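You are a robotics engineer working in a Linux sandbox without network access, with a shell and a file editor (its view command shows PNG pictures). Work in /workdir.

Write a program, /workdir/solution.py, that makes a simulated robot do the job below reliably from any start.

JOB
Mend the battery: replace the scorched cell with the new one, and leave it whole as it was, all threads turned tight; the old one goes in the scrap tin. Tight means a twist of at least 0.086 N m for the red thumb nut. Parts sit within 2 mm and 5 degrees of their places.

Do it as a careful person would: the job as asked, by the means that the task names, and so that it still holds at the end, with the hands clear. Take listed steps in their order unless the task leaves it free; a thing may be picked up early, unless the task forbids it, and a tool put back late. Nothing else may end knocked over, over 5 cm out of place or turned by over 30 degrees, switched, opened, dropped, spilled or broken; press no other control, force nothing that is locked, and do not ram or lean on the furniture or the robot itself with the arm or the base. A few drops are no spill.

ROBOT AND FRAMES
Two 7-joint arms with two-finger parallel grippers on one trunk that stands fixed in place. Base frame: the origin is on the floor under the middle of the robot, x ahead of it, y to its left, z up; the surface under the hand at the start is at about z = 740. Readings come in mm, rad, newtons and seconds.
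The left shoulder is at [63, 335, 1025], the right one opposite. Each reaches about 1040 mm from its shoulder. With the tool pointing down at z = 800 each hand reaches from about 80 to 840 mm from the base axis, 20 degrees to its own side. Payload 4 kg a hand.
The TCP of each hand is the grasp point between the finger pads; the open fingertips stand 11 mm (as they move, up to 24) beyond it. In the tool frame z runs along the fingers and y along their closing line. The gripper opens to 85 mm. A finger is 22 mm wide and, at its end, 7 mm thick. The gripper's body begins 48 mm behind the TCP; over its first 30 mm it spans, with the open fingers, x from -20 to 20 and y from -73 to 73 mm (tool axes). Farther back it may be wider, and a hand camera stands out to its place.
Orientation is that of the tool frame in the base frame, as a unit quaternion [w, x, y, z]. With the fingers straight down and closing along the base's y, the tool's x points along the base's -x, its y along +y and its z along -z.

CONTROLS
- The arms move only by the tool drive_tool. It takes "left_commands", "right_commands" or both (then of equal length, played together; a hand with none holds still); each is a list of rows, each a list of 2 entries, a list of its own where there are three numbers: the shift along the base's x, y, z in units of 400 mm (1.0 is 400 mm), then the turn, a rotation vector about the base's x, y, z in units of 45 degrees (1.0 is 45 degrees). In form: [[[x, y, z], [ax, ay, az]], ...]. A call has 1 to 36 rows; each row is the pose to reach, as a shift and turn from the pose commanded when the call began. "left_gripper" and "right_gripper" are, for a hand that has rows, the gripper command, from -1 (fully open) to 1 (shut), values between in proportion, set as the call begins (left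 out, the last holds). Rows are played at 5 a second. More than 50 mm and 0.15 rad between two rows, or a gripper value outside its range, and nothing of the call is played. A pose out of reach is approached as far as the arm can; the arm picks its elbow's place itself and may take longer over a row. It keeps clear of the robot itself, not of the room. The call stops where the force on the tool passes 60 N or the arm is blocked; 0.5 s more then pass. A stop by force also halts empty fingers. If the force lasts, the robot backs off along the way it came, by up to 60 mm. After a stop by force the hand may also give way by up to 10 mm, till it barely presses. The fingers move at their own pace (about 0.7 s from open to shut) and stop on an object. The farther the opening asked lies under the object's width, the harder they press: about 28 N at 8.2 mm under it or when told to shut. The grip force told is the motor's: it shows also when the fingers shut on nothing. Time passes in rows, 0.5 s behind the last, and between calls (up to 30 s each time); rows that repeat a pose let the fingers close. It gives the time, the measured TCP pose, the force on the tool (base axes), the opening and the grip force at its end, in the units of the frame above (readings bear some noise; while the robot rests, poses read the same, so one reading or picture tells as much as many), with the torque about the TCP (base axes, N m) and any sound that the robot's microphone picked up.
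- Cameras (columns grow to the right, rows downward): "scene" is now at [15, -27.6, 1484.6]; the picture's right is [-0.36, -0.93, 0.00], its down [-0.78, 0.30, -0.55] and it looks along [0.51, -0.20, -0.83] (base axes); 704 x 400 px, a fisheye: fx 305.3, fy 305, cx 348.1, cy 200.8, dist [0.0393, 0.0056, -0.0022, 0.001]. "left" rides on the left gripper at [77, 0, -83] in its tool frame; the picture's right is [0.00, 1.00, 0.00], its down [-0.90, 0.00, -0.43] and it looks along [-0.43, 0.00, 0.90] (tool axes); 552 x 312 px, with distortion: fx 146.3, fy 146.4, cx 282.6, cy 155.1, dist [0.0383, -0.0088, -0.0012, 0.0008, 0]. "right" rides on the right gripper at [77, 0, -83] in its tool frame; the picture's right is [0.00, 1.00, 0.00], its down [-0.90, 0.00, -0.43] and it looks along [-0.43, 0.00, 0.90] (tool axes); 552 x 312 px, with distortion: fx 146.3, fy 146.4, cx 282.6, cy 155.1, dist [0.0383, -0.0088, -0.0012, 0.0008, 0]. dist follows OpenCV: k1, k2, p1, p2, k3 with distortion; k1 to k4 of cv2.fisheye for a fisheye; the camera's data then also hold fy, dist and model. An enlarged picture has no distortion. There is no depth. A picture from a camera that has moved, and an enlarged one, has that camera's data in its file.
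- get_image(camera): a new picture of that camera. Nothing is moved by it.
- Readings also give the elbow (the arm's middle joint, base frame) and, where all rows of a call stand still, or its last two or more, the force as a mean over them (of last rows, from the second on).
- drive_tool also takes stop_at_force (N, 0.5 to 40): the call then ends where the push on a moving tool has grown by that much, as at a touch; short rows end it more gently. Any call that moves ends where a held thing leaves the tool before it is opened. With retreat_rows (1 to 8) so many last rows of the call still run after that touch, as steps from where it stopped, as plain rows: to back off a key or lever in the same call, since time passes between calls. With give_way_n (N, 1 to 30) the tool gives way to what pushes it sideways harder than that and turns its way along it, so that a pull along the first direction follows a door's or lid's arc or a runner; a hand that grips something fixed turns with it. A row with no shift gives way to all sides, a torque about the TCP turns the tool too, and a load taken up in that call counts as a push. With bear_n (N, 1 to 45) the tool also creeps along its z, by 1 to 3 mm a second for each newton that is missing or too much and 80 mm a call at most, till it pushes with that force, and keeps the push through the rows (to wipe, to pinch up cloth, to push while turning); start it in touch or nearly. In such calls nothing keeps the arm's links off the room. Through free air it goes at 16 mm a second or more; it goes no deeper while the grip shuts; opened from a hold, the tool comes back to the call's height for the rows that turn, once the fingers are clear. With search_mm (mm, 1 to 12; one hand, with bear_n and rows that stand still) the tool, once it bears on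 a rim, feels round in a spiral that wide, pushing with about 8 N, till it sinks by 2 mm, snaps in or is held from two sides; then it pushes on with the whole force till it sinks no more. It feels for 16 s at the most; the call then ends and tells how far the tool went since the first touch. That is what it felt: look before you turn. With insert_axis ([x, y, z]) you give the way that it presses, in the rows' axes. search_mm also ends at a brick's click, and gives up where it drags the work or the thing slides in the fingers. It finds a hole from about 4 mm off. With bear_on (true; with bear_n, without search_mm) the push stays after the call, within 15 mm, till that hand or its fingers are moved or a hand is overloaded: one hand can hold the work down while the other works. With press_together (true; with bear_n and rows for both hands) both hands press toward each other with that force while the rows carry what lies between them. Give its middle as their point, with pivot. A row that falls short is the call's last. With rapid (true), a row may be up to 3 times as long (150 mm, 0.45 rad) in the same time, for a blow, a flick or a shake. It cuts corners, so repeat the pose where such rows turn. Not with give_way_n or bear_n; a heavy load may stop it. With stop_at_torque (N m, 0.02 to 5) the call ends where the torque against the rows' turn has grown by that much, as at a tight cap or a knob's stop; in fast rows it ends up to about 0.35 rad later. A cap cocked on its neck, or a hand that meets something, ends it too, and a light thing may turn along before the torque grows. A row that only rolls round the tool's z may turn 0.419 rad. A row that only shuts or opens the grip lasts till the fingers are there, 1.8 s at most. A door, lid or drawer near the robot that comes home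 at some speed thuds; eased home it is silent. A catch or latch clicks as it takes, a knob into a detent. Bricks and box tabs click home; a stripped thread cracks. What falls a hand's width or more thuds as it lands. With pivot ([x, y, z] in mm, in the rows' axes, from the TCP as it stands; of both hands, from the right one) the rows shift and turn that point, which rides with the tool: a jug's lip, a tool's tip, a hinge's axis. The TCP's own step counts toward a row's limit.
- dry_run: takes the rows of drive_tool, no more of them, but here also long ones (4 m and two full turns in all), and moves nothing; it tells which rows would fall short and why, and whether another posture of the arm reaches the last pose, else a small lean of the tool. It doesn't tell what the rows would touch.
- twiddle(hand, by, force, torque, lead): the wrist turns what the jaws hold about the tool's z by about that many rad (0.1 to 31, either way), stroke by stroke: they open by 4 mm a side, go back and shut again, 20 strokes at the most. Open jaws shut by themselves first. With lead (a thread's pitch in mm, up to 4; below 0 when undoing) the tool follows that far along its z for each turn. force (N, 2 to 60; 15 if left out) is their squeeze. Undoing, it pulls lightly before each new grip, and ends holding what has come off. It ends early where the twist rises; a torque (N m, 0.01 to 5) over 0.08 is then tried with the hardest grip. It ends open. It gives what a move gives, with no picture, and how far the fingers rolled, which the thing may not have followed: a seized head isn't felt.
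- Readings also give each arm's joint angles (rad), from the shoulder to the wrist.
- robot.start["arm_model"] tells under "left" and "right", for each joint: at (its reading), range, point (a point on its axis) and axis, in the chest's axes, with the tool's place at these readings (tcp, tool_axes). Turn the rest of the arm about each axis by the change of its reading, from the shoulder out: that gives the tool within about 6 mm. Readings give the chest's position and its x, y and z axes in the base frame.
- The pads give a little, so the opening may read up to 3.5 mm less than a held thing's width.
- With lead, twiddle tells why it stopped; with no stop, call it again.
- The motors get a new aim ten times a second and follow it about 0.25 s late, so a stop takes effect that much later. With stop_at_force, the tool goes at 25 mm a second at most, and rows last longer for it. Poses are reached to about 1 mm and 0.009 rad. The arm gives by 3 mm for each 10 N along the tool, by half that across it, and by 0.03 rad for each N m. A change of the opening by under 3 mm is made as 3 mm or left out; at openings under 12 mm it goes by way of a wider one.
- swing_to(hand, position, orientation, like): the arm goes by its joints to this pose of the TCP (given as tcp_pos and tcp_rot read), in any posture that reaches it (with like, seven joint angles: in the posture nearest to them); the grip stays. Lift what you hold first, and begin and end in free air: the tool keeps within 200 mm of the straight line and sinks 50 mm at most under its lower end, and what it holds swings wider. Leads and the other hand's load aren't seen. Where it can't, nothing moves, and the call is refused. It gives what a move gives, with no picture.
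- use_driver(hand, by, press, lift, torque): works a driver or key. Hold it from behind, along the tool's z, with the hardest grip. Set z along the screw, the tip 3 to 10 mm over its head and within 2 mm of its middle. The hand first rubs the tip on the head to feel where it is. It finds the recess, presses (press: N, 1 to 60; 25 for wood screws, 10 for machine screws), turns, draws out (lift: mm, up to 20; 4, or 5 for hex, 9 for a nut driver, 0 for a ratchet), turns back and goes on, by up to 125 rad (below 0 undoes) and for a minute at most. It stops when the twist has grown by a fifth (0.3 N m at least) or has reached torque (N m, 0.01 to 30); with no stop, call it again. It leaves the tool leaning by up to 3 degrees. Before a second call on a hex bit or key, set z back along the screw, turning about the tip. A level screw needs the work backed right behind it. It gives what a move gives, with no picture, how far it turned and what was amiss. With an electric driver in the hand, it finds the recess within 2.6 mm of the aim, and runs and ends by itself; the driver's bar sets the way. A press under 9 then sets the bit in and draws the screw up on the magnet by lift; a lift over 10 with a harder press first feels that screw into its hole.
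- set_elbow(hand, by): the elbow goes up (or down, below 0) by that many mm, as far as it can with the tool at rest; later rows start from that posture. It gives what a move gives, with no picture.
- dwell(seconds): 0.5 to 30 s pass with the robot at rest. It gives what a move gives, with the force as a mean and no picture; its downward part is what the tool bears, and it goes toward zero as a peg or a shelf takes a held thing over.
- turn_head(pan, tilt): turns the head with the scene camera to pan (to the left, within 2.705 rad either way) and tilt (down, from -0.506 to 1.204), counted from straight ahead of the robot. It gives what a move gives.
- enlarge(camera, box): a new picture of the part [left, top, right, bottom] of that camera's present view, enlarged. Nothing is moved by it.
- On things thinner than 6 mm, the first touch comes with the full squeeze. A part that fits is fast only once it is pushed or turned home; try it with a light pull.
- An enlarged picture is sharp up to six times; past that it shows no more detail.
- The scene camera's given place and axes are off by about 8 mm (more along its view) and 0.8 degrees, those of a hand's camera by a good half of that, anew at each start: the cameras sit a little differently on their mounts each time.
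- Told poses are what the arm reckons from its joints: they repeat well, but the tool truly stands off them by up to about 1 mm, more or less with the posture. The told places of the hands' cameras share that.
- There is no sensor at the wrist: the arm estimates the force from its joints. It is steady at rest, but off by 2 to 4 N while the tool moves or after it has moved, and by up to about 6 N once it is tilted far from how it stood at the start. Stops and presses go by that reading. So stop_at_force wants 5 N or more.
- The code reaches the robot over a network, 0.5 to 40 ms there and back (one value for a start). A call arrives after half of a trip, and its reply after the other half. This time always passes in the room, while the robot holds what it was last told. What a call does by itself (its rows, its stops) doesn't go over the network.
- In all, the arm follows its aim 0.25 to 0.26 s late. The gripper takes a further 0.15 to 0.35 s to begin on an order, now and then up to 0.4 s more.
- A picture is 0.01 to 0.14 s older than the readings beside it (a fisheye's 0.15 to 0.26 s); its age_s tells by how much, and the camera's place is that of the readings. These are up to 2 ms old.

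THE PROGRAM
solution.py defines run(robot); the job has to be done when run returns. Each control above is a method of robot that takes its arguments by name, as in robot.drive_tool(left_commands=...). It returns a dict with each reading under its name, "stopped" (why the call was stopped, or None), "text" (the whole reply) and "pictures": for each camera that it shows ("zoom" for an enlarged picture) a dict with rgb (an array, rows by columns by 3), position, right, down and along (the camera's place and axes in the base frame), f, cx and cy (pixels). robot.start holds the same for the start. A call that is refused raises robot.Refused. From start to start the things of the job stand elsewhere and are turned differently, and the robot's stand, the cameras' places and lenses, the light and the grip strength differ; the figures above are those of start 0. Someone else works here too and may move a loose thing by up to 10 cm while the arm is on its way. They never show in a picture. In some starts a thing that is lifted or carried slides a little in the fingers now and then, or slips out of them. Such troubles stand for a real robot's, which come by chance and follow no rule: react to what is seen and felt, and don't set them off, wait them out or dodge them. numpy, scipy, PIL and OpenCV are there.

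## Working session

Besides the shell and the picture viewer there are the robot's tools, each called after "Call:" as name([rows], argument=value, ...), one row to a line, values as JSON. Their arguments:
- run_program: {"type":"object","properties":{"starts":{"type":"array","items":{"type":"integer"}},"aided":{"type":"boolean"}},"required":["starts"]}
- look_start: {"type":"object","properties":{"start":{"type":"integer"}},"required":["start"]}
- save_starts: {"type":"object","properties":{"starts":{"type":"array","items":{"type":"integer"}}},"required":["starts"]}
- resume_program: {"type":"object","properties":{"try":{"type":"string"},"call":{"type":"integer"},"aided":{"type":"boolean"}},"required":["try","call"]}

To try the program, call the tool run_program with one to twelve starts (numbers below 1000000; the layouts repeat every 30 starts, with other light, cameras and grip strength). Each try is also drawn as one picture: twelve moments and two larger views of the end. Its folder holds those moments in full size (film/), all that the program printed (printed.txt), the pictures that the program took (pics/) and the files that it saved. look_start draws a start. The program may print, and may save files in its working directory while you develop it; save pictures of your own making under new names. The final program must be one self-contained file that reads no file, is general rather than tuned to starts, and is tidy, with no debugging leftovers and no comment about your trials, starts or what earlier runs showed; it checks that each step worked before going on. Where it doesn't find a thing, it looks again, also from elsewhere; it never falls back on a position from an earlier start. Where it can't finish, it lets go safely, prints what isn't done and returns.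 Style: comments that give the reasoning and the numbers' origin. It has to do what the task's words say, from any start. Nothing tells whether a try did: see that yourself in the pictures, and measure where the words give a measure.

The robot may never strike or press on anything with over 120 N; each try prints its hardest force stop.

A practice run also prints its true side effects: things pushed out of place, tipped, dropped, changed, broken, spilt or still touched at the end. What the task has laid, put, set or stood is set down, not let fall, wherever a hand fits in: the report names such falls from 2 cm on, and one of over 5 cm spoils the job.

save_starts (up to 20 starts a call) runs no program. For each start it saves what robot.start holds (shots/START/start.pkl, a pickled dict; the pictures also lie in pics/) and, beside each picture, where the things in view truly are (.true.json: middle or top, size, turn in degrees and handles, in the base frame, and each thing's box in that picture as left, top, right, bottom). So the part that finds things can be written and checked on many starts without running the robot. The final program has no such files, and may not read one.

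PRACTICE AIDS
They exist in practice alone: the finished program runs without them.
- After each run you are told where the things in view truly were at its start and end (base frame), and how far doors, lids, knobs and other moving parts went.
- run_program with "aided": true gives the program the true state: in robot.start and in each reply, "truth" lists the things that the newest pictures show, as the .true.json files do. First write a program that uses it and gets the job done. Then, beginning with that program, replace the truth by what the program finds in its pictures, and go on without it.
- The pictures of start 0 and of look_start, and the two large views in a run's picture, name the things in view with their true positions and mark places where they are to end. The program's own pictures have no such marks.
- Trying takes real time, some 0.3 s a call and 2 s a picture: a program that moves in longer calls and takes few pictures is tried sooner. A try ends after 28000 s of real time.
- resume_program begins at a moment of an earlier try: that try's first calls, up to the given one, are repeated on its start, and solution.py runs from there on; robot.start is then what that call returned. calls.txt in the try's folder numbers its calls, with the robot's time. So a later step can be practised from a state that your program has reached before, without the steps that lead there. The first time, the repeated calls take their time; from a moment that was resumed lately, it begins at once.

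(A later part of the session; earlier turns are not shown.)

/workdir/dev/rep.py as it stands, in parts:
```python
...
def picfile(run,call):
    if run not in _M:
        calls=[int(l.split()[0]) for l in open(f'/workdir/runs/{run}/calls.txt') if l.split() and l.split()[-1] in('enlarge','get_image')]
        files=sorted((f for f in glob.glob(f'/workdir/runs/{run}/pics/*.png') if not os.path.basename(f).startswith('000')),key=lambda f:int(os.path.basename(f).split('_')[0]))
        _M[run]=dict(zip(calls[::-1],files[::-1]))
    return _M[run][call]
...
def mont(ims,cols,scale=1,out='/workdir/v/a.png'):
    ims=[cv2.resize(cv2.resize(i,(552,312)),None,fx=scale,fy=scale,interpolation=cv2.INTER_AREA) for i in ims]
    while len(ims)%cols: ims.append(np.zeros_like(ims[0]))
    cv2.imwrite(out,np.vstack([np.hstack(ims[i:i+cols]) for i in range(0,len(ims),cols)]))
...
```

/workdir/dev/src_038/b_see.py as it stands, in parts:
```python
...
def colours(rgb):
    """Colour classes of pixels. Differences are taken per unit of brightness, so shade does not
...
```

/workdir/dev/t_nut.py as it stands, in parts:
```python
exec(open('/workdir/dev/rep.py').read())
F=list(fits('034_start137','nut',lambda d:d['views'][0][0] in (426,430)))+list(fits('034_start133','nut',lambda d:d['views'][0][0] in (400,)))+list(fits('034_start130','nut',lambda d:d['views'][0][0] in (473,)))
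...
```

Call:
run_program(starts=[157,158,159,160,161,162,163,164,165,166])

```text
start 157: the program ran to its end; ended at 1139 s after 557 calls; force stops 0; side effects: none; picture: runs/038_start157/film.png
truly, at the start (base frame, mm): battery case middle [370.0, -423.0, 772.0], turned -76.0 degrees; battery case lid middle [370.0, -423.0, 797.0], turned -76.0 degrees; cell middle [491.0, -317.0, 759.0], turned -84.0 degrees; red thumb nut middle [355.0, -363.0, 793.0], turned -76.0 degrees; red thumb nut middle [385.0, -483.0, 793.0], turned -76.0 degrees; scrap tin top [492.0, -441.0, 754.0], turned -90.0 degrees; label middle [475.0, -140.0, 816.0], turned -90.0 degrees; mailer right outer wall middle [375.0, -20.0, 741.0], turned to -0.0 degrees (shut 90.0, open 0.0); mailer right wall top middle [375.0, -55.0, 741.0], turned to 0.0 degrees (shut 90.0, open 0.0); mailer right inner wall middle [375.0, -89.0, 741.0], turned to 0.0 degrees (shut 90.0, open 0.0); mailer right front ear middle [288.0, -10.0, 741.0], turned to -0.0 degrees (shut 90.0, open 0.0); mailer right back ear middle [462.0, -10.0, 741.0], turned to 0.0 degrees (shut 90.0, open 0.0); microcontroller middle [375.0, -162.0, 748.0], turned -4.0 degrees; label feeder middle [536.0, -140.0, 777.0], turned -90.0 degrees; mailer middle [375.0, 100.0, 741.0], turned -90.0 degrees; green kit board middle [406.0, -416.0, 748.0], turned -84.0 degrees
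truly, at the end (base frame, mm): battery case middle [370.0, -425.0, 772.0], turned -79.0 degrees; battery case lid middle [370.0, -425.0, 797.0], turned -79.0 degrees; cell middle [370.0, -425.0, 765.0], turned -79.0 degrees; red thumb nut middle [359.0, -364.0, 793.0], turned 78.0 degrees; red thumb nut middle [382.0, -486.0, 793.0], turned 65.0 degrees; scorched cell middle [492.0, -443.0, 763.0], turned -178.0 degrees; scrap tin top [492.0, -441.0, 754.0], turned -90.0 degrees; green kit board middle [406.0, -416.0, 748.0], turned -84.0 degrees; scrap tin middle [492.0, -441.0, 761.0], turned -90.0 degrees; mailer middle [375.0, 100.0, 741.0], turned -90.0 degrees; mailer back wall middle [463.0, 100.0, 741.0], turned to -0.0 degrees (shut 90.0, open 0.0); mailer front wall middle [287.0, 100.0, 741.0], turned to 0.0 degrees (shut 90.0, open 0.0); mailer left outer wall middle [375.0, 220.0, 741.0], turned to -0.0 degrees (shut 90.0, open 0.0); mailer right outer wall middle [375.0, -20.0, 741.0], turned to -0.0 degrees (shut 90.0, open 0.0); mailer left back ear middle [462.0, 210.0, 741.0], turned to 0.0 degrees (shut 90.0, open 0.0); mailer right back ear middle [462.0, -10.0, 741.0], turned to 0.0 degrees (shut 90.0, open 0.0)
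truly, parts that move: mailer right outer wall turns from 90 (shut) to 0 (open) degrees: -0 at the start, -0 to -0 on the way, -0 at the end; mailer right wall top turns from 90 (shut) to 0 (open) degrees: 0 at the start, 0 to 0 on the way, 0 at the end; mailer right inner wall turns from 90 (shut) to 0 (open) degrees: 0 at the start, 0 to 0 on the way, 0 at the end; mailer right front ear turns from 90 (shut) to 0 (open) degrees: -0 at the start, -0 to -0 on the way, -0 at the end; mailer right back ear turns from 90 (shut) to 0 (open) degrees: 0 at the start, 0 to 0 on the way, 0 at the end; mailer front wall turns from 90 (shut) to 0 (open) degrees: 0 at the start, 0 to 0 on the way, 0 at the end; mailer back wall turns from 90 (shut) to 0 (open) degrees: -0 at the start, -0 to -0 on the way, -0 at the end; mailer left outer wall turns from 90 (shut) to 0 (open) degrees: -0 at the start, -0 to -0 on the way, -0 at the end
The battery is mended.

start 158: the program ran to its end; ended at 1225 s after 615 calls; force stops 0; side effects: none; picture: runs/038_start158/film.png
truly, at the start (base frame, mm): battery case middle [469.0, -516.0, 772.0], turned -81.0 degrees; battery case lid middle [469.0, -516.0, 797.0], turned -81.0 degrees; cell middle [670.0, -336.0, 759.0], turned 74.0 degrees; red thumb nut middle [459.0, -455.0, 793.0], turned -81.0 degrees; red thumb nut middle [478.0, -577.0, 793.0], turned -81.0 degrees; scrap tin top [643.0, -503.0, 754.0], turned -128.0 degrees; mailer front wall middle [387.0, 0.0, 741.0], turned to 0.0 degrees (shut 90.0, open 0.0); green kit board middle [521.0, -494.0, 748.0], turned -91.0 degrees; mailer right front ear middle [388.0, -110.0, 741.0], turned to -0.0 degrees (shut 90.0, open 0.0); mailer middle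 [475.0, 0.0, 741.0], turned -90.0 degrees; mailer left front ear middle [388.0, 110.0, 741.0], turned to -0.0 degrees (shut 90.0, open 0.0); mailer right outer wall middle [475.0, -120.0, 741.0], turned to -0.0 degrees (shut 90.0, open 0.0); mailer left outer wall middle [475.0, 120.0, 741.0], turned to -0.0 degrees (shut 90.0, open 0.0); mailer right wall top middle [475.0, -155.0, 741.0], turned to 0.0 degrees (shut 90.0, open 0.0); mailer back wall middle [563.0, 0.0, 741.0], turned to -0.0 degrees (shut 90.0, open 0.0); mailer left wall top middle [475.0, 155.0, 741.0], turned to 0.0 degrees (shut 90.0, open 0.0)
truly, at the end (base frame, mm): battery case middle [458.0, -520.0, 772.0], turned -81.0 degrees; battery case lid middle [458.0, -521.0, 797.0], turned -80.0 degrees; red thumb nut middle [448.0, -459.0, 793.0], turned 69.0 degrees; red thumb nut middle [468.0, -581.0, 793.0], turned 70.0 degrees; scorched cell middle [633.0, -498.0, 763.0], turned 142.0 degrees; scrap tin top [643.0, -503.0, 754.0], turned -128.0 degrees; green kit board middle [521.0, -494.0, 748.0], turned -91.0 degrees; scrap tin middle [643.0, -503.0, 761.0], turned -128.0 degrees; mailer left front ear middle [388.0, 110.0, 741.0], turned to -0.0 degrees (shut 90.0, open 0.0); label middle [575.0, -240.0, 816.0], turned -90.0 degrees; mailer front wall middle [387.0, 0.0, 741.0], turned to 0.0 degrees (shut 90.0, open 0.0); mailer left outer wall middle [475.0, 120.0, 741.0], turned to -0.0 degrees (shut 90.0, open 0.0); mailer left wall top middle [475.0, 155.0, 741.0], turned to 0.0 degrees (shut 90.0, open 0.0); mailer left inner wall middle [475.0, 189.0, 741.0], turned to 0.0 degrees (shut 90.0, open 0.0); mailer middle [475.0, 0.0, 741.0], turned -90.0 degrees; microcontroller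 middle [475.0, -262.0, 748.0], turned -4.0 degrees
truly, parts that move: mailer front wall turns from 90 (shut) to 0 (open) degrees: 0 at the start, 0 to 0 on the way, 0 at the end; mailer right front ear turns from 90 (shut) to 0 (open) degrees: -0 at the start, -0 to -0 on the way, -0 at the end; mailer left front ear turns from 90 (shut) to 0 (open) degrees: -0 at the start, -0 to -0 on the way, -0 at the end; mailer right outer wall turns from 90 (shut) to 0 (open) degrees: -0 at the start, -0 to -0 on the way, -0 at the end; mailer left outer wall turns from 90 (shut) to 0 (open) degrees: -0 at the start, -0 to -0 on the way, -0 at the end; mailer right wall top turns from 90 (shut) to 0 (open) degrees: 0 at the start, 0 to 0 on the way, 0 at the end; mailer back wall turns from 90 (shut) to 0 (open) degrees: -0 at the start, -0 to -0 on the way, -0 at the end; mailer left wall top turns from 90 (shut) to 0 (open) degrees: 0 at the start, 0 to 0 on the way, 0 at the end
put on the clamp bar: it slipped out of the fingers
The battery is mended.

start 159: the program ran to its end; ended at 1171 s after 578 calls; force stops 0; side effects: none; picture: runs/038_start159/film.png
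truly, at the start (base frame, mm): battery case middle [430.0, -461.0, 772.0], turned -96.0 degrees; battery case lid middle [430.0, -461.0, 797.0], turned -96.0 degrees; cell middle [497.0, -616.0, 759.0], turned 179.0 degrees; red thumb nut middle [436.0, -399.0, 793.0], turned -96.0 degrees; red thumb nut middle [423.0, -523.0, 793.0], turned -96.0 degrees; scrap tin top [587.0, -524.0, 754.0], turned -141.0 degrees; label middle [525.0, -190.0, 816.0], turned -90.0 degrees; mailer right front ear middle [338.0, -60.0, 741.0], turned to -0.0 degrees (shut 90.0, open 0.0); mailer right outer wall middle [425.0, -70.0, 741.0], turned to -0.0 degrees (shut 90.0, open 0.0); mailer right wall top middle [425.0, -105.0, 741.0], turned to 0.0 degrees (shut 90.0, open 0.0); mailer right inner wall middle [425.0, -139.0, 741.0], turned to 0.0 degrees (shut 90.0, open 0.0); green kit board middle [474.0, -474.0, 748.0], turned -91.0 degrees; mailer front wall middle [337.0, 50.0, 741.0], turned to 0.0 degrees (shut 90.0, open 0.0); mailer middle [425.0, 50.0, 741.0], turned -90.0 degrees; mailer right back ear middle [512.0, -60.0, 741.0], turned to 0.0 degrees (shut 90.0, open 0.0); microcontroller middle [425.0, -212.0, 748.0], turned -4.0 degrees
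truly, at the end (base frame, mm): battery case middle [415.0, -460.0, 772.0], turned -98.0 degrees; battery case lid middle [414.0, -461.0, 797.0], turned -98.0 degrees; cell middle [415.0, -460.0, 765.0], turned -99.0 degrees; red thumb nut middle [424.0, -399.0, 793.0], turned 42.0 degrees; red thumb nut middle [406.0, -522.0, 793.0], turned 55.0 degrees; scorched cell middle [587.0, -522.0, 763.0], turned -51.0 degrees; scrap tin top [586.0, -523.0, 754.0], turned -141.0 degrees; green kit board middle [474.0, -474.0, 748.0], turned -91.0 degrees; scrap tin middle [586.0, -523.0, 761.0], turned -141.0 degrees; mailer front wall middle [337.0, 50.0, 741.0], turned to 0.0 degrees (shut 90.0, open 0.0); mailer left front ear middle [338.0, 160.0, 741.0], turned to -0.0 degrees (shut 90.0, open 0.0); mailer middle [425.0, 50.0, 741.0], turned -90.0 degrees; mailer left outer wall middle [425.0, 170.0, 741.0], turned to -0.0 degrees (shut 90.0, open 0.0); mailer left wall top middle [425.0, 205.0, 741.0], turned to 0.0 degrees (shut 90.0, open 0.0); mailer back wall middle [513.0, 50.0, 741.0], turned to -0.0 degrees (shut 90.0, open 0.0); mailer left inner wall middle [425.0, 239.0, 741.0], turned to 0.0 degrees (shut 90.0, open 0.0)
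truly, parts that move: mailer right front ear turns from 90 (shut) to 0 (open) degrees: -0 at the start, -0 to -0 on the way, -0 at the end; mailer right outer wall turns from 90 (shut) to 0 (open) degrees: -0 at the start, -0 to -0 on the way, -0 at the end; mailer right wall top turns from 90 (shut) to 0 (open) degrees: 0 at the start, 0 to 0 on the way, 0 at the end; mailer right inner wall turns from 90 (shut) to 0 (open) degrees: 0 at the start, 0 to 0 on the way, 0 at the end; mailer front wall turns from 90 (shut) to 0 (open) degrees: 0 at the start, 0 to 0 on the way, 0 at the end; mailer right back ear turns from 90 (shut) to 0 (open) degrees: 0 at the start, 0 to 0 on the way, 0 at the end; mailer left front ear turns from 90 (shut) to 0 (open) degrees: -0 at the start, -0 to -0 on the way, -0 at the end; mailer left outer wall turns from 90 (shut) to 0 (open) degrees: -0 at the start, -0 to -0 on the way, -0 at the end
put on the lid: something is in the fingers' way
The battery is mended.

start 160: the program ran to its end; ended at 1136 s after 556 calls; force stops 0; side effects: none; picture: runs/038_start160/film.png
truly, at the start (base frame, mm): battery case middle [439.0, -497.0, 772.0], turned -66.0 degrees; battery case lid middle [439.0, -497.0, 797.0], turned -66.0 degrees; cell middle [539.0, -329.0, 759.0], turned 67.0 degrees; red thumb nut middle [413.0, -441.0, 793.0], turned -66.0 degrees; red thumb nut middle [464.0, -554.0, 793.0], turned -66.0 degrees; scrap tin top [598.0, -447.0, 754.0], turned -10.0 degrees; mailer right front ear middle [338.0, -60.0, 741.0], turned to -0.0 degrees (shut 90.0, open 0.0); mailer right outer wall middle [425.0, -70.0, 741.0], turned to -0.0 degrees (shut 90.0, open 0.0); mailer right wall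 top middle [425.0, -105.0, 741.0], turned to 0.0 degrees (shut 90.0, open 0.0); mailer right inner wall middle [425.0, -139.0, 741.0], turned to 0.0 degrees (shut 90.0, open 0.0); mailer front wall middle [337.0, 50.0, 741.0], turned to 0.0 degrees (shut 90.0, open 0.0); mailer middle [425.0, 50.0, 741.0], turned -90.0 degrees; label middle [525.0, -190.0, 816.0], turned -90.0 degrees; mailer right back ear middle [512.0, -60.0, 741.0], turned to 0.0 degrees (shut 90.0, open 0.0); microcontroller middle [425.0, -212.0, 748.0], turned -4.0 degrees; mailer back wall middle [513.0, 50.0, 741.0], turned to -0.0 degrees (shut 90.0, open 0.0)
truly, at the end (base frame, mm): battery case middle [445.0, -493.0, 772.0], turned -64.0 degrees; battery case lid middle [445.0, -493.0, 797.0], turned -64.0 degrees; cell middle [446.0, -493.0, 765.0], turned -64.0 degrees; red thumb nut middle [418.0, -437.0, 793.0], turned 71.0 degrees; red thumb nut middle [473.0, -549.0, 793.0], turned 89.0 degrees; scorched cell middle [599.0, -448.0, 763.0], turned -99.0 degrees; scrap tin top [598.0, -447.0, 754.0], turned -10.0 degrees; green kit board middle [498.0, -467.0, 748.0], turned -92.0 degrees; scrap tin middle [598.0, -447.0, 761.0], turned -10.0 degrees; mailer front wall middle [337.0, 50.0, 741.0], turned to 0.0 degrees (shut 90.0, open 0.0); mailer middle [425.0, 50.0, 741.0], turned -90.0 degrees; mailer left front ear middle [338.0, 160.0, 741.0], turned to -0.0 degrees (shut 90.0, open 0.0); mailer left outer wall middle [425.0, 170.0, 741.0], turned to -0.0 degrees (shut 90.0, open 0.0); mailer left wall top middle [425.0, 205.0, 741.0], turned to 0.0 degrees (shut 90.0, open 0.0); label middle [525.0, -190.0, 816.0], turned -90.0 degrees; mailer back wall middle [513.0,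 50.0, 741.0], turned to -0.0 degrees (shut 90.0, open 0.0)
truly, parts that move: mailer right front ear turns from 90 (shut) to 0 (open) degrees: -0 at the start, -0 to -0 on the way, -0 at the end; mailer right outer wall turns from 90 (shut) to 0 (open) degrees: -0 at the start, -0 to -0 on the way, -0 at the end; mailer right wall top turns from 90 (shut) to 0 (open) degrees: 0 at the start, 0 to 0 on the way, 0 at the end; mailer right inner wall turns from 90 (shut) to 0 (open) degrees: 0 at the start, 0 to 0 on the way, 0 at the end; mailer front wall turns from 90 (shut) to 0 (open) degrees: 0 at the start, 0 to 0 on the way, 0 at the end; mailer right back ear turns from 90 (shut) to 0 (open) degrees: 0 at the start, 0 to 0 on the way, 0 at the end; mailer back wall turns from 90 (shut) to 0 (open) degrees: -0 at the start, -0 to -0 on the way, -0 at the end; mailer left front ear turns from 90 (shut) to 0 (open) degrees: -0 at the start, -0 to -0 on the way, -0 at the end
The battery is mended.

start 161: the program ran to its end; ended at 1186 s after 605 calls; force stops 0; side effects: none; picture: runs/038_start161/film.png
truly, at the start (base frame, mm): battery case middle [435.0, -574.0, 772.0], turned -79.0 degrees; battery case lid middle [435.0, -574.0, 797.0], turned -79.0 degrees; cell middle [462.0, -439.0, 759.0], turned 126.0 degrees; red thumb nut middle [423.0, -513.0, 793.0], turned -79.0 degrees; red thumb nut middle [447.0, -635.0, 793.0], turned -79.0 degrees; scrap tin top [562.0, -603.0, 754.0], turned -174.0 degrees; green kit board middle [472.0, -519.0, 748.0], turned -95.0 degrees; scrap tin middle [562.0, -603.0, 761.0], turned -174.0 degrees; mailer front wall middle [337.0, 0.0, 741.0], turned to 0.0 degrees (shut 90.0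, open 0.0); mailer middle [425.0, 0.0, 741.0], turned -90.0 degrees; mailer right front ear middle [338.0, -110.0, 741.0], turned to -0.0 degrees (shut 90.0, open 0.0); mailer right outer wall middle [425.0, -120.0, 741.0], turned to -0.0 degrees (shut 90.0, open 0.0); mailer left front ear middle [338.0, 110.0, 741.0], turned to -0.0 degrees (shut 90.0, open 0.0); mailer back wall middle [513.0, 0.0, 741.0], turned to -0.0 degrees (shut 90.0, open 0.0); mailer left outer wall middle [425.0, 120.0, 741.0], turned to -0.0 degrees (shut 90.0, open 0.0); mailer right wall top middle [425.0, -155.0, 741.0], turned to 0.0 degrees (shut 90.0, open 0.0)
truly, at the end (base frame, mm): battery case middle [437.0, -566.0, 772.0], turned -78.0 degrees; battery case lid middle [438.0, -565.0, 797.0], turned -77.0 degrees; cell middle [437.0, -566.0, 765.0], turned -78.0 degrees; red thumb nut middle [424.0, -505.0, 793.0], turned 96.0 degrees; red thumb nut middle [451.0, -626.0, 793.0], turned 107.0 degrees; scorched cell middle [559.0, -593.0, 763.0], turned -84.0 degrees; scrap tin top [562.0, -602.0, 754.0], turned -175.0 degrees; green kit board middle [472.0, -519.0, 748.0], turned -95.0 degrees; scrap tin middle [562.0, -602.0, 761.0], turned -175.0 degrees; mailer left front ear middle [338.0, 110.0, 741.0], turned to -0.0 degrees (shut 90.0, open 0.0); mailer left outer wall middle [425.0, 120.0, 741.0], turned to -0.0 degrees (shut 90.0, open 0.0); mailer left wall top middle [425.0, 155.0, 741.0], turned to 0.0 degrees (shut 90.0, open 0.0); mailer left inner wall middle [425.0, 189.0, 741.0], turned to 0.0 degrees (shut 90.0, open 0.0); mailer front wall middle [337.0, 0.0, 741.0], turned to 0.0 degrees (shut 90.0, open 0.0); mailer middle [425.0, 0.0, 741.0], turned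 -90.0 degrees; mailer left back ear middle [512.0, 110.0, 741.0], turned to 0.0 degrees (shut 90.0, open 0.0)
truly, parts that move: mailer front wall turns from 90 (shut) to 0 (open) degrees: 0 at the start, 0 to 0 on the way, 0 at the end; mailer right front ear turns from 90 (shut) to 0 (open) degrees: -0 at the start, -0 to -0 on the way, -0 at the end; mailer right outer wall turns from 90 (shut) to 0 (open) degrees: -0 at the start, -0 to -0 on the way, -0 at the end; mailer left front ear turns from 90 (shut) to 0 (open) degrees: -0 at the start, -0 to -0 on the way, -0 at the end; mailer back wall turns from 90 (shut) to 0 (open) degrees: -0 at the start, -0 to -0 on the way, -0 at the end; mailer left outer wall turns from 90 (shut) to 0 (open) degrees: -0 at the start, -0 to -0 on the way, -0 at the end; mailer right wall top turns from 90 (shut) to 0 (open) degrees: 0 at the start, 0 to 0 on the way, 0 at the end; mailer left wall top turns from 90 (shut) to 0 (open) degrees: 0 at the start, 0 to 0 on the way, 0 at the end
put on the lid: it slipped out of the fingers
The battery is mended.

start 162: the program ran to its end; ended at 1165 s after 585 calls; force stops 0; side effects: none; picture: runs/038_start162/film.png
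truly, at the start (base frame, mm): battery case middle [437.0, -553.0, 772.0], turned -105.0 degrees; battery case lid middle [437.0, -553.0, 797.0], turned -105.0 degrees; cell middle [590.0, -439.0, 759.0], turned -3.0 degrees; red thumb nut middle [454.0, -493.0, 793.0], turned -105.0 degrees; red thumb nut middle [421.0, -613.0, 793.0], turned -105.0 degrees; scrap tin top [448.0, -397.0, 754.0], turned -75.0 degrees; green kit board middle [470.0, -532.0, 748.0], turned -80.0 degrees; mailer front wall middle [337.0, 0.0, 741.0], turned to 0.0 degrees (shut 90.0, open 0.0); mailer middle [425.0, 0.0, 741.0], turned -90.0 degrees; mailer right front ear middle [338.0, -110.0, 741.0], turned to -0.0 degrees (shut 90.0, open 0.0); mailer right outer wall middle [425.0, -120.0, 741.0], turned to -0.0 degrees (shut 90.0, open 0.0); mailer right wall top middle [425.0, -155.0, 741.0], turned to 0.0 degrees (shut 90.0, open 0.0); mailer back wall middle [513.0, 0.0, 741.0], turned to -0.0 degrees (shut 90.0, open 0.0); scrap tin middle [448.0, -397.0, 761.0], turned -75.0 degrees; mailer left front ear middle [338.0, 110.0, 741.0], turned to -0.0 degrees (shut 90.0, open 0.0); mailer right back ear middle [512.0, -110.0, 741.0], turned to 0.0 degrees (shut 90.0, open 0.0)
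truly, at the end (base frame, mm): battery case middle [444.0, -544.0, 772.0], turned -108.0 degrees; battery case lid middle [444.0, -543.0, 797.0], turned -108.0 degrees; cell middle [444.0, -544.0, 765.0], turned -108.0 degrees; red thumb nut middle [464.0, -485.0, 793.0], turned 94.0 degrees; red thumb nut middle [425.0, -603.0, 793.0], turned 50.0 degrees; scorched cell middle [449.0, -397.0, 763.0], turned -166.0 degrees; scrap tin top [449.0, -397.0, 754.0], turned -76.0 degrees; green kit board middle [470.0, -532.0, 748.0], turned -80.0 degrees; scrap tin middle [449.0, -397.0, 761.0], turned -76.0 degrees; mailer left front ear middle [338.0, 110.0, 741.0], turned to -0.0 degrees (shut 90.0, open 0.0); mailer left outer wall middle [425.0, 120.0, 741.0], turned to -0.0 degrees (shut 90.0, open 0.0); mailer left wall top middle [425.0, 155.0, 741.0], turned to 0.0 degrees (shut 90.0, open 0.0); mailer left inner wall middle [425.0, 189.0, 741.0], turned to 0.0 degrees (shut 90.0, open 0.0); mailer front wall middle [337.0, 0.0, 741.0], turned to 0.0 degrees (shut 90.0, open 0.0); mailer middle [425.0, 0.0, 741.0], turned -90.0 degrees; mailer left back ear middle [512.0, 110.0, 741.0], turned to 0.0 degrees (shut 90.0, open 0.0)
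truly, parts that move: mailer front wall turns from 90 (shut) to 0 (open) degrees: 0 at the start, 0 to 0 on the way, 0 at the end; mailer right front ear turns from 90 (shut) to 0 (open) degrees: -0 at the start, -0 to -0 on the way, -0 at the end; mailer right outer wall turns from 90 (shut) to 0 (open) degrees: -0 at the start, -0 to -0 on the way, -0 at the end; mailer right wall top turns from 90 (shut) to 0 (open) degrees: 0 at the start, 0 to 0 on the way, 0 at the end; mailer back wall turns from 90 (shut) to 0 (open) degrees: -0 at the start, -0 to -0 on the way, -0 at the end; mailer left front ear turns from 90 (shut) to 0 (open) degrees: -0 at the start, -0 to -0 on the way, -0 at the end; mailer right back ear turns from 90 (shut) to 0 (open) degrees: 0 at the start, 0 to 0 on the way, 0 at the end; mailer left outer wall turns from 90 (shut) to 0 (open) degrees: -0 at the start, -0 to -0 on the way, -0 at the end
The battery is mended.

start 163: the program ran to its end; ended at 1126 s after 554 calls; force stops 0; side effects: none; picture: runs/038_start163/film.png
truly, at the start (base frame, mm): battery case middle [395.0, -475.0, 772.0], turned -53.0 degrees; battery case lid middle [395.0, -475.0, 797.0], turned -53.0 degrees; cell middle [481.0, -319.0, 759.0], turned -162.0 degrees; red thumb nut middle [358.0, -425.0, 793.0], turned -53.0 degrees; red thumb nut middle [432.0, -524.0, 793.0], turned -53.0 degrees; scrap tin top [550.0, -429.0, 754.0], turned 37.0 degrees; label middle [475.0, -140.0, 816.0], turned -90.0 degrees; label feeder middle [536.0, -140.0, 777.0], turned -90.0 degrees; mailer right lid wing middle [550.0, 0.0, 741.0], turned to 0.0 degrees (shut 90.0, open 0.0); mailer right back ear middle [462.0, -10.0, 741.0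], turned to 0.0 degrees (shut 90.0, open 0.0); mailer right inner wall middle [375.0, -89.0, 741.0], turned to 0.0 degrees (shut 90.0, open 0.0); mailer right wall top middle [375.0, -55.0, 741.0], turned to 0.0 degrees (shut 90.0, open 0.0); microcontroller middle [375.0, -162.0, 748.0], turned -4.0 degrees; mailer right outer wall middle [375.0, -20.0, 741.0], turned to -0.0 degrees (shut 90.0, open 0.0); mailer lid middle [549.0, 100.0, 741.0], turned to -0.0 degrees (shut 90.0, open 0.0); green kit board middle [443.0, -437.0, 748.0], turned -89.0 degrees
truly, at the end (base frame, mm): battery case middle [403.0, -474.0, 772.0], turned -57.0 degrees; battery case lid middle [403.0, -473.0, 797.0], turned -57.0 degrees; cell middle [403.0, -474.0, 765.0], turned -56.0 degrees; red thumb nut middle [369.0, -422.0, 793.0], turned 125.0 degrees; red thumb nut middle [437.0, -526.0, 793.0], turned 89.0 degrees; scorched cell middle [550.0, -430.0, 763.0], turned -53.0 degrees; scrap tin top [550.0, -429.0, 754.0], turned 37.0 degrees; green kit board middle [443.0, -437.0, 748.0], turned -89.0 degrees; scrap tin middle [550.0, -429.0, 761.0], turned 37.0 degrees; mailer middle [375.0, 100.0, 741.0], turned -90.0 degrees; mailer front wall middle [287.0, 100.0, 741.0], turned to 0.0 degrees (shut 90.0, open 0.0); mailer back wall middle [463.0, 100.0, 741.0], turned to -0.0 degrees (shut 90.0, open 0.0); mailer right outer wall middle [375.0, -20.0, 741.0], turned to -0.0 degrees (shut 90.0, open 0.0); mailer left outer wall middle [375.0, 220.0, 741.0], turned to -0.0 degrees (shut 90.0, open 0.0); mailer right front ear middle [288.0, -10.0, 741.0], turned to -0.0 degrees (shut 90.0, open 0.0); mailer left front ear middle [288.0, 210.0, 741.0], turned to -0.0 degrees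 (shut 90.0, open 0.0)
truly, parts that move: mailer right lid wing turns from 90 (shut) to 0 (open) degrees: 0 at the start, 0 to 0 on the way, 0 at the end; mailer right back ear turns from 90 (shut) to 0 (open) degrees: 0 at the start, 0 to 0 on the way, 0 at the end; mailer right inner wall turns from 90 (shut) to 0 (open) degrees: 0 at the start, 0 to 0 on the way, 0 at the end; mailer right wall top turns from 90 (shut) to 0 (open) degrees: 0 at the start, 0 to 0 on the way, 0 at the end; mailer right outer wall turns from 90 (shut) to 0 (open) degrees: -0 at the start, -0 to -0 on the way, -0 at the end; mailer lid turns from 90 (shut) to 0 (open) degrees: -0 at the start, -0 to -0 on the way, -0 at the end; mailer front wall turns from 90 (shut) to 0 (open) degrees: 0 at the start, 0 to 0 on the way, 0 at the end; mailer back wall turns from 90 (shut) to 0 (open) degrees: -0 at the start, -0 to -0 on the way, -0 at the end
The battery is mended.

start 164: the program ran to its end; ended at 1133 s after 556 calls; force stops 0; side effects: none; picture: runs/038_start164/film.png
truly, at the start (base frame, mm): battery case middle [443.0, -512.0, 772.0], turned -72.0 degrees; battery case lid middle [443.0, -512.0, 797.0], turned -72.0 degrees; cell middle [488.0, -325.0, 759.0], turned 8.0 degrees; red thumb nut middle [424.0, -453.0, 793.0], turned -72.0 degrees; red thumb nut middle [463.0, -571.0, 793.0], turned -72.0 degrees; scrap tin top [583.0, -484.0, 754.0], turned -175.0 degrees; mailer right front ear middle [338.0, -60.0, 741.0], turned to -0.0 degrees (shut 90.0, open 0.0); mailer front wall middle [337.0, 50.0, 741.0], turned to 0.0 degrees (shut 90.0, open 0.0); mailer middle [425.0, 50.0, 741.0], turned -90.0 degrees; mailer right outer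 wall middle [425.0, -70.0, 741.0], turned to -0.0 degrees (shut 90.0, open 0.0); label middle [525.0, -190.0, 816.0], turned -90.0 degrees; mailer right wall top middle [425.0, -105.0, 741.0], turned to 0.0 degrees (shut 90.0, open 0.0); green kit board middle [505.0, -479.0, 748.0], turned -88.0 degrees; mailer right inner wall middle [425.0, -139.0, 741.0], turned to 0.0 degrees (shut 90.0, open 0.0); mailer right back ear middle [512.0, -60.0, 741.0], turned to 0.0 degrees (shut 90.0, open 0.0); mailer back wall middle [513.0, 50.0, 741.0], turned to -0.0 degrees (shut 90.0, open 0.0)
truly, at the end (base frame, mm): battery case middle [437.0, -511.0, 772.0], turned -73.0 degrees; battery case lid middle [436.0, -511.0, 797.0], turned -73.0 degrees; cell middle [437.0, -511.0, 765.0], turned -73.0 degrees; red thumb nut middle [419.0, -452.0, 793.0], turned 68.0 degrees; red thumb nut middle [454.0, -571.0, 793.0], turned 83.0 degrees; scorched cell middle [582.0, -485.0, 763.0], turned -84.0 degrees; scrap tin top [583.0, -484.0, 754.0], turned -174.0 degrees; green kit board middle [505.0, -479.0, 748.0], turned -88.0 degrees; scrap tin middle [583.0, -484.0, 761.0], turned -174.0 degrees; mailer front wall middle [337.0, 50.0, 741.0], turned to 0.0 degrees (shut 90.0, open 0.0); mailer middle [425.0, 50.0, 741.0], turned -90.0 degrees; mailer left front ear middle [338.0, 160.0, 741.0], turned to -0.0 degrees (shut 90.0, open 0.0); mailer left outer wall middle [425.0, 170.0, 741.0], turned to -0.0 degrees (shut 90.0, open 0.0); mailer left wall top middle [425.0, 205.0, 741.0], turned to 0.0 degrees (shut 90.0, open 0.0); mailer back wall middle [513.0, 50.0, 741.0], turned to -0.0 degrees (shut 90.0, open 0.0); mailer left inner wall middle [425.0, 239.0, 741.0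], turned to 0.0 degrees (shut 90.0, open 0.0)
truly, parts that move: mailer right front ear turns from 90 (shut) to 0 (open) degrees: -0 at the start, -0 to -0 on the way, -0 at the end; mailer front wall turns from 90 (shut) to 0 (open) degrees: 0 at the start, 0 to 0 on the way, 0 at the end; mailer right outer wall turns from 90 (shut) to 0 (open) degrees: -0 at the start, -0 to -0 on the way, -0 at the end; mailer right wall top turns from 90 (shut) to 0 (open) degrees: 0 at the start, 0 to 0 on the way, 0 at the end; mailer right inner wall turns from 90 (shut) to 0 (open) degrees: 0 at the start, 0 to 0 on the way, 0 at the end; mailer right back ear turns from 90 (shut) to 0 (open) degrees: 0 at the start, 0 to 0 on the way, 0 at the end; mailer back wall turns from 90 (shut) to 0 (open) degrees: -0 at the start, -0 to -0 on the way, -0 at the end; mailer left front ear turns from 90 (shut) to 0 (open) degrees: -0 at the start, -0 to -0 on the way, -0 at the end
The battery is mended.

start 165: the program ran to its end; ended at 1146 s after 570 calls; force stops 0; side effects: none; picture: runs/038_start165/film.png
truly, at the start (base frame, mm): battery case middle [383.0, -532.0, 772.0], turned -80.0 degrees; battery case lid middle [383.0, -532.0, 797.0], turned -80.0 degrees; cell middle [514.0, -366.0, 759.0], turned 148.0 degrees; red thumb nut middle [372.0, -471.0, 793.0], turned -80.0 degrees; red thumb nut middle [393.0, -593.0, 793.0], turned -80.0 degrees; scrap tin top [530.0, -506.0, 754.0], turned -154.0 degrees; label middle [525.0, -190.0, 816.0], turned -90.0 degrees; scrap tin middle [530.0, -506.0, 761.0], turned -154.0 degrees; green kit board middle [457.0, -464.0, 748.0], turned -100.0 degrees; label feeder middle [586.0,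 -190.0, 777.0], turned -90.0 degrees; mailer right back ear middle [512.0, -60.0, 741.0], turned to 0.0 degrees (shut 90.0, open 0.0); mailer right lid wing middle [600.0, -50.0, 741.0], turned to 0.0 degrees (shut 90.0, open 0.0); mailer right outer wall middle [425.0, -70.0, 741.0], turned to -0.0 degrees (shut 90.0, open 0.0); mailer back wall middle [513.0, 50.0, 741.0], turned to -0.0 degrees (shut 90.0, open 0.0); mailer right wall top middle [425.0, -105.0, 741.0], turned to 0.0 degrees (shut 90.0, open 0.0); mailer lid middle [599.0, 50.0, 741.0], turned to -0.0 degrees (shut 90.0, open 0.0)
truly, at the end (base frame, mm): battery case middle [380.0, -530.0, 772.0], turned -85.0 degrees; battery case lid middle [380.0, -530.0, 797.0], turned -85.0 degrees; cell middle [380.0, -530.0, 765.0], turned -85.0 degrees; red thumb nut middle [375.0, -468.0, 793.0], turned 124.0 degrees; red thumb nut middle [385.0, -591.0, 793.0], turned 76.0 degrees; scorched cell middle [530.0, -506.0, 763.0], turned -64.0 degrees; scrap tin top [530.0, -506.0, 754.0], turned -154.0 degrees; green kit board middle [457.0, -464.0, 748.0], turned -100.0 degrees; scrap tin middle [530.0, -506.0, 761.0], turned -154.0 degrees; mailer front wall middle [337.0, 50.0, 741.0], turned to 0.0 degrees (shut 90.0, open 0.0); mailer middle [425.0, 50.0, 741.0], turned -90.0 degrees; mailer left front ear middle [338.0, 160.0, 741.0], turned to -0.0 degrees (shut 90.0, open 0.0); mailer left outer wall middle [425.0, 170.0, 741.0], turned to -0.0 degrees (shut 90.0, open 0.0); mailer left wall top middle [425.0, 205.0, 741.0], turned to 0.0 degrees (shut 90.0, open 0.0); label middle [525.0, -190.0, 816.0], turned -90.0 degrees; mailer back wall middle [513.0, 50.0, 741.0], turned to -0.0 degrees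 (shut 90.0, open 0.0)
truly, parts that move: mailer right back ear turns from 90 (shut) to 0 (open) degrees: 0 at the start, 0 to 0 on the way, 0 at the end; mailer right lid wing turns from 90 (shut) to 0 (open) degrees: 0 at the start, 0 to 0 on the way, 0 at the end; mailer right outer wall turns from 90 (shut) to 0 (open) degrees: -0 at the start, -0 to -0 on the way, -0 at the end; mailer back wall turns from 90 (shut) to 0 (open) degrees: -0 at the start, -0 to -0 on the way, -0 at the end; mailer right wall top turns from 90 (shut) to 0 (open) degrees: 0 at the start, 0 to 0 on the way, 0 at the end; mailer lid turns from 90 (shut) to 0 (open) degrees: -0 at the start, -0 to -0 on the way, -0 at the end; mailer front wall turns from 90 (shut) to 0 (open) degrees: 0 at the start, 0 to 0 on the way, 0 at the end; mailer left front ear turns from 90 (shut) to 0 (open) degrees: -0 at the start, -0 to -0 on the way, -0 at the end
screw on the left nut: the left nut is no longer where it was seen
The battery is mended.

start 166: the program ran to its end; ended at 1142 s after 555 calls; force stops 0; side effects: none; picture: runs/038_start166/film.png
truly, at the start (base frame, mm): battery case middle [367.0, -554.0, 772.0], turned -81.0 degrees; battery case lid middle [367.0, -554.0, 797.0], turned -81.0 degrees; cell middle [527.0, -454.0, 759.0], turned 164.0 degrees; red thumb nut middle [358.0, -492.0, 793.0], turned -81.0 degrees; red thumb nut middle [377.0, -615.0, 793.0], turned -81.0 degrees; scrap tin top [509.0, -602.0, 754.0], turned -85.0 degrees; scrap tin middle [509.0, -602.0, 761.0], turned -85.0 degrees; green kit board middle [399.0, -512.0, 748.0], turned -85.0 degrees; label middle [475.0, -240.0, 816.0], turned -90.0 degrees; mailer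 right back ear middle [462.0, -110.0, 741.0], turned to 0.0 degrees (shut 90.0, open 0.0); mailer back wall middle [463.0, 0.0, 741.0], turned to -0.0 degrees (shut 90.0, open 0.0); battery leaflet middle [727.0, -514.0, 873.0], turned -93.0 degrees; mailer right outer wall middle [375.0, -120.0, 741.0], turned to -0.0 degrees (shut 90.0, open 0.0); mailer right lid wing middle [550.0, -100.0, 741.0], turned to 0.0 degrees (shut 90.0, open 0.0); mailer middle [375.0, 0.0, 741.0], turned -90.0 degrees; label feeder middle [536.0, -240.0, 777.0], turned -90.0 degrees
truly, at the end (base frame, mm): battery case middle [370.0, -555.0, 772.0], turned -80.0 degrees; battery case lid middle [370.0, -555.0, 797.0], turned -80.0 degrees; cell middle [370.0, -555.0, 765.0], turned -80.0 degrees; red thumb nut middle [359.0, -494.0, 793.0], turned 60.0 degrees; red thumb nut middle [381.0, -616.0, 793.0], turned 76.0 degrees; scorched cell middle [510.0, -602.0, 763.0], turned -173.0 degrees; scrap tin top [509.0, -602.0, 754.0], turned -84.0 degrees; green kit board middle [400.0, -512.0, 748.0], turned -85.0 degrees; scrap tin middle [509.0, -602.0, 761.0], turned -84.0 degrees; mailer left outer wall middle [375.0, 120.0, 741.0], turned to -0.0 degrees (shut 90.0, open 0.0); mailer left wall top middle [375.0, 155.0, 741.0], turned to 0.0 degrees (shut 90.0, open 0.0); mailer left front ear middle [288.0, 110.0, 741.0], turned to -0.0 degrees (shut 90.0, open 0.0); mailer left back ear middle [462.0, 110.0, 741.0], turned to 0.0 degrees (shut 90.0, open 0.0); mailer left inner wall middle [375.0, 189.0, 741.0], turned to 0.0 degrees (shut 90.0, open 0.0); mailer middle [375.0, 0.0, 741.0], turned -90.0 degrees; mailer front wall middle [287.0, 0.0, 741.0], turned to 0.0 degrees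 (shut 90.0, open 0.0)
truly, parts that move: mailer right back ear turns from 90 (shut) to 0 (open) degrees: 0 at the start, 0 to 0 on the way, 0 at the end; mailer back wall turns from 90 (shut) to 0 (open) degrees: -0 at the start, -0 to -0 on the way, -0 at the end; mailer right outer wall turns from 90 (shut) to 0 (open) degrees: -0 at the start, -0 to -0 on the way, -0 at the end; mailer right lid wing turns from 90 (shut) to 0 (open) degrees: 0 at the start, 0 to 0 on the way, 0 at the end; mailer left outer wall turns from 90 (shut) to 0 (open) degrees: -0 at the start, -0 to -0 on the way, -0 at the end; mailer left wall top turns from 90 (shut) to 0 (open) degrees: 0 at the start, 0 to 0 on the way, 0 at the end; mailer left front ear turns from 90 (shut) to 0 (open) degrees: -0 at the start, -0 to -0 on the way, -0 at the end; mailer left back ear turns from 90 (shut) to 0 (open) degrees: 0 at the start, 0 to 0 on the way, 0 at the end
The battery is mended.
```

View /workdir/runs/038_start158/film.png

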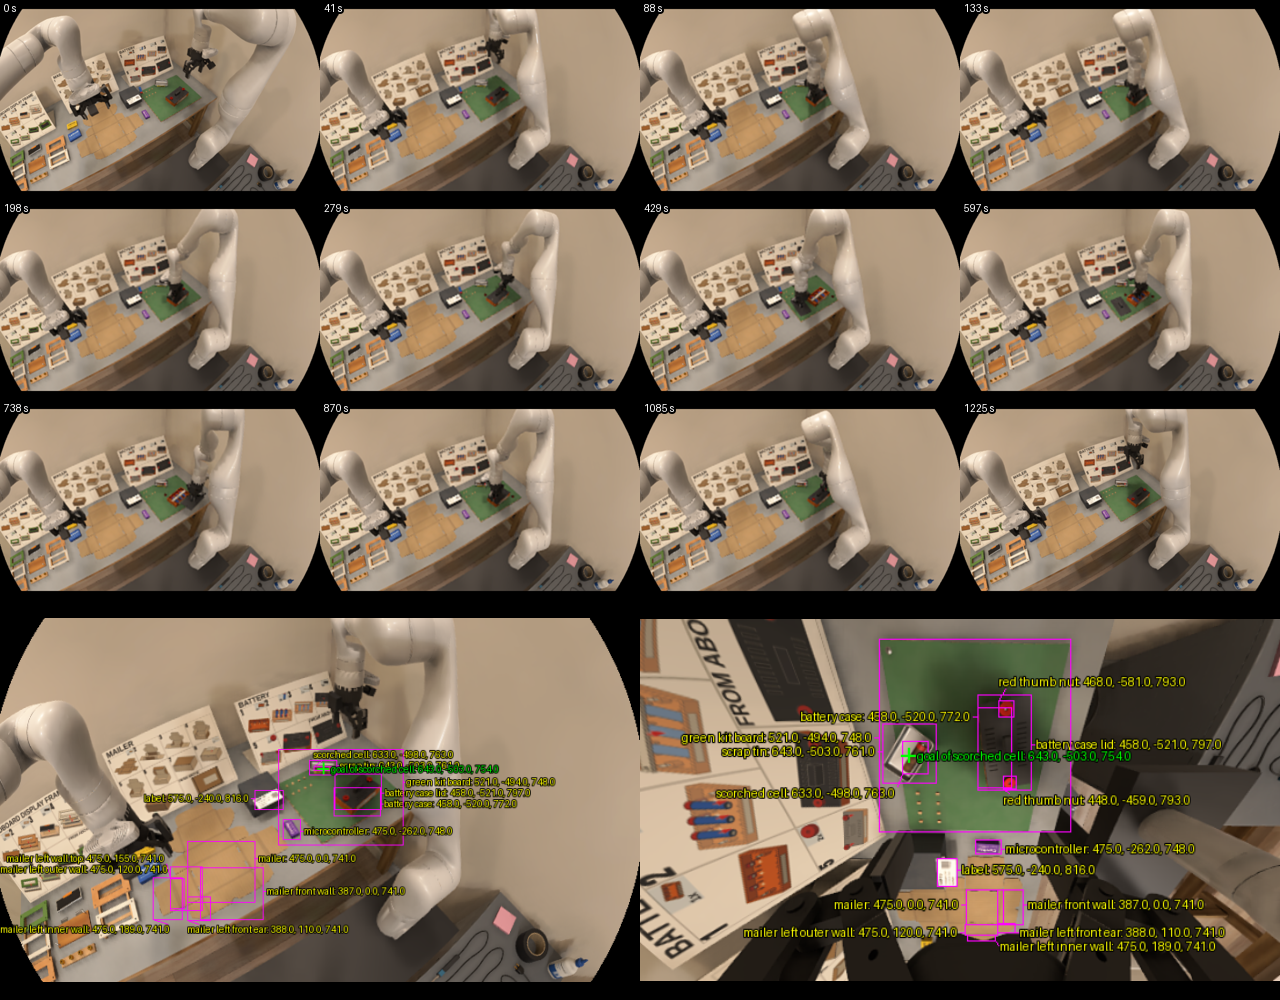

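```bash
cd /workdir && ls runs/038_start158 runs/038_start158/film; ls runs/038_start158/pics | wc -l; head -5 runs/038_start158/calls.txt | cut -c1-400; grep -n twiddle runs/038_start158/calls.txt | tail -4 | cut -c1-500
```

```text
runs/038_start158:
calls.txt
film
film.png
pics
printed.txt
solution.py

runs/038_start158/film:
00_0s.png
01_41s.png
02_88s.png
03_133s.png
04_198s.png
05_279s.png
06_429s.png
07_597s.png
08_738s.png
09_870s.png
10_1085s.png
11_1225s.png
270
1 0.0 s get_image
2 1.6 s drive_tool
3 3.1 s drive_tool
4 6.2 s drive_tool
5 6.2 s enlarge
599:599 1171.3 s twiddle
603:603 1185.6 s twiddle
607:607 1204.1 s twiddle
611:611 1218.8 s twiddle
```

```bash
cd /workdir && ls runs/038_start158/pics | sed -n '1,6p;150,160p'; cat runs/038_start158/pics/$(ls runs/038_start158/pics | grep json | sed -n 80p); sed -n '1,60p' dev/rep.py
```

```text
000_left.json
000_left.png
000_right.json
000_right.png
000_scene.json
000_scene.png
409_zoom.png
411_zoom.json
411_zoom.png
415_zoom.json
415_zoom.png
420_zoom.json
420_zoom.png
430_zoom.json
430_zoom.png
432_zoom.json
432_zoom.png
{"position": [481.3, -615.0, 1102.2], "right": [-1.0, 0.0014, 0.0038], "down": [0.0029, 0.9015, 0.4329], "along": [-0.003, 0.4329, -0.9014], "f": 137.9, "cx": 290.6, "cy": 152.4, "age_s": 0.114}import pickle, sys, time, glob, json, re, os
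for _f in sorted(glob.glob('/workdir/src/[a-c]_*.py')): exec(open(_f).read())
np.set_printoptions(precision=2,suppress=True,linewidth=200)
ALL={p.name:p for p in (BOARD,CASE,STUD,TIN,LID,BAR,*NUTS,*CELLS)}
_M={}
def picfile(run,call):
    if run not in _M:
        calls=[int(l.split()[0]) for l in open(f'/workdir/runs/{run}/calls.txt') if l.split() and l.split()[-1] in('enlarge','get_image')]
        files=sorted((f for f in glob.glob(f'/workdir/runs/{run}/pics/*.png') if not os.path.basename(f).startswith('000')),key=lambda f:int(os.path.basename(f).split('_')[0]))
        _M[run]=dict(zip(calls[::-1],files[::-1]))
    return _M[run][call]
def view(run,rec):
    call,at,axes,opening,mount,hiding=rec
    f=picfile(run,call); p=json.load(open(f[:-3]+'json')); p['rgb']=cv2.imread(f)[:,:,::-1]
    v=View(p,Pose(at,axes),opening,mount); v.hiding=hiding; v.call=call; return v
def fits(pattern,part,test=lambda d:True):
    for f in sorted(glob.glob(f'/workdir/runs/{pattern}/fits.pkl')):
        run=f.split('/')[-2]
        for d in pickle.load(open(f,'rb')):
            if part in d['part'] and test(d):
                yield dict(d,run=run,part=ALL[d['part']],guess=Pose(*d['guess']),pose=Pose(*d['pose']),views=[view(run,r) for r in d['views']])
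def draw(v,items,text='',margin=1.5):
    im=v.rgb[:,:,::-1].clip(0,255).astype(np.uint8).copy()
    m=v.open_part(margin); cs,_=cv2.findContours((m<.5).astype(np.uint8),cv2.RETR_LIST,cv2.CHAIN_APPROX_NONE); cv2.drawContours(im,cs,-1,(255,0,255),1)
    for part,pose in items:
        e=find_edges(v,part,pose,1.2,margin)
        for u in v.project(outline(v,pose(part.points))[0]): cv2.circle(im,tuple(int(a) for a in u.round()),1,(255,255,0),-1)
        for u in e[2]: cv2.circle(im,tuple(int(a) for a in u.round()),1,(0,255,255),-1)
    cv2.putText(im,text,(3,16),cv2.FONT_HERSHEY_SIMPLEX,0.55,(0,255,255),1)
    return im
def mont(ims,cols,scale=1,out='/workdir/v/a.png'):
    ims=[cv2.resize(cv2.resize(i,(552,312)),None,fx=scale,fy=scale,interpolation=cv2.INTER_AREA) for i in ims]
    while len(ims)%cols: ims.append(np.zeros_like(ims[0]))
    cv2.imwrite(out,np.vstack([np.hstack(ims[i:i+cols]) for i in range(0,len(ims),cols)]))
def show(F,cols=3,scale=0.85):
    mont([draw(d['views'][0],[(d['part'],d['pose'])],'%s %d q%.2f'%(d['run'],d['views'][0].call,d['q'])) for d in F],cols,scale)
_T={}
def truth(run,call,name,near=None):
    """latest truth entry logged up to the picture's call"""
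    if run not in _T:
        rows=[];T=None;n=0
        for l in open(f'/workdir/runs/{run}/log.txt'):
            if l.startswith('     T '): rows.append([None,[e.split() for e in l[7:].strip().split('; ') if e]])
            m=re.match(r' *(\d+) \d+s ',l) or re.match(r' +fit .*?\[(?:\d+, )*(\d+)\]',l)
            if m:
                for r in rows[::-1]:
                    if r[0] is not None: break
                    r[0]=int(m.group(1))
        _T[run]=rows
    best=None
    for n,es in _T[run]:
        if n is None or n>call: break
        c=[np.array([float(e[1]),float(e[2]),float(e[3]),float(e[4][1:]),float(e[5][1:])]) for e in es if e[0]==name]
        if c: best=min(c,key=lambda a:0 if near is None else np.linalg.norm(a[:2]-near[:2]))
    return best
def view_at(run,call):
    """a view rebuilt from the log alone"""
    f=picfile(run,call); p=json.load(open(f[:-3]+'json')); p['rgb']=cv2.imread(f)[:,:,::-1]
    cam=Pose(p['position'],np.array([p[k] for k in('right','down','along')]).T)
    st=pickle.load(open(sorted(glob.glob(f'/workdir/runs/{run}/state*.pkl'),key=os.path.getmtime)[-1],'rb'))
```

```bash
cd /workdir && cat > dev/inside.py <<'P'
exec(open('/workdir/dev/rep.py').read())
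ims=[]
for d in sorted(glob.glob('/workdir/runs/'+sys.argv[1])):
    run=os.path.basename(d)
    L=[l.split() for l in open(d+'/calls.txt') if l.split()]
    tw=min(int(l[0]) for l in L if l[-1]=='twiddle')
    C=[int(l[0]) for l in L if l[-1]=='enlarge' and int(l[0])<tw][::-1]
    for c in C:
        im=cv2.imread(picfile(run,c)); cl=colours(im[:,:,::-1].astype(np.float32))
        if (cl['blue']&(im[:,:,0].astype(int)-im[:,:,2]>40)).sum()>2500: break
    im=cv2.resize(im,(552,312)); cv2.putText(im,f'{run} call {c}',(3,18),cv2.FONT_HERSHEY_SIMPLEX,0.7,(0,255,255),2); ims.append(im)
mont(ims,3,0.85)
P
python3 dev/inside.py '038_*'
```

```text
(no output)
```

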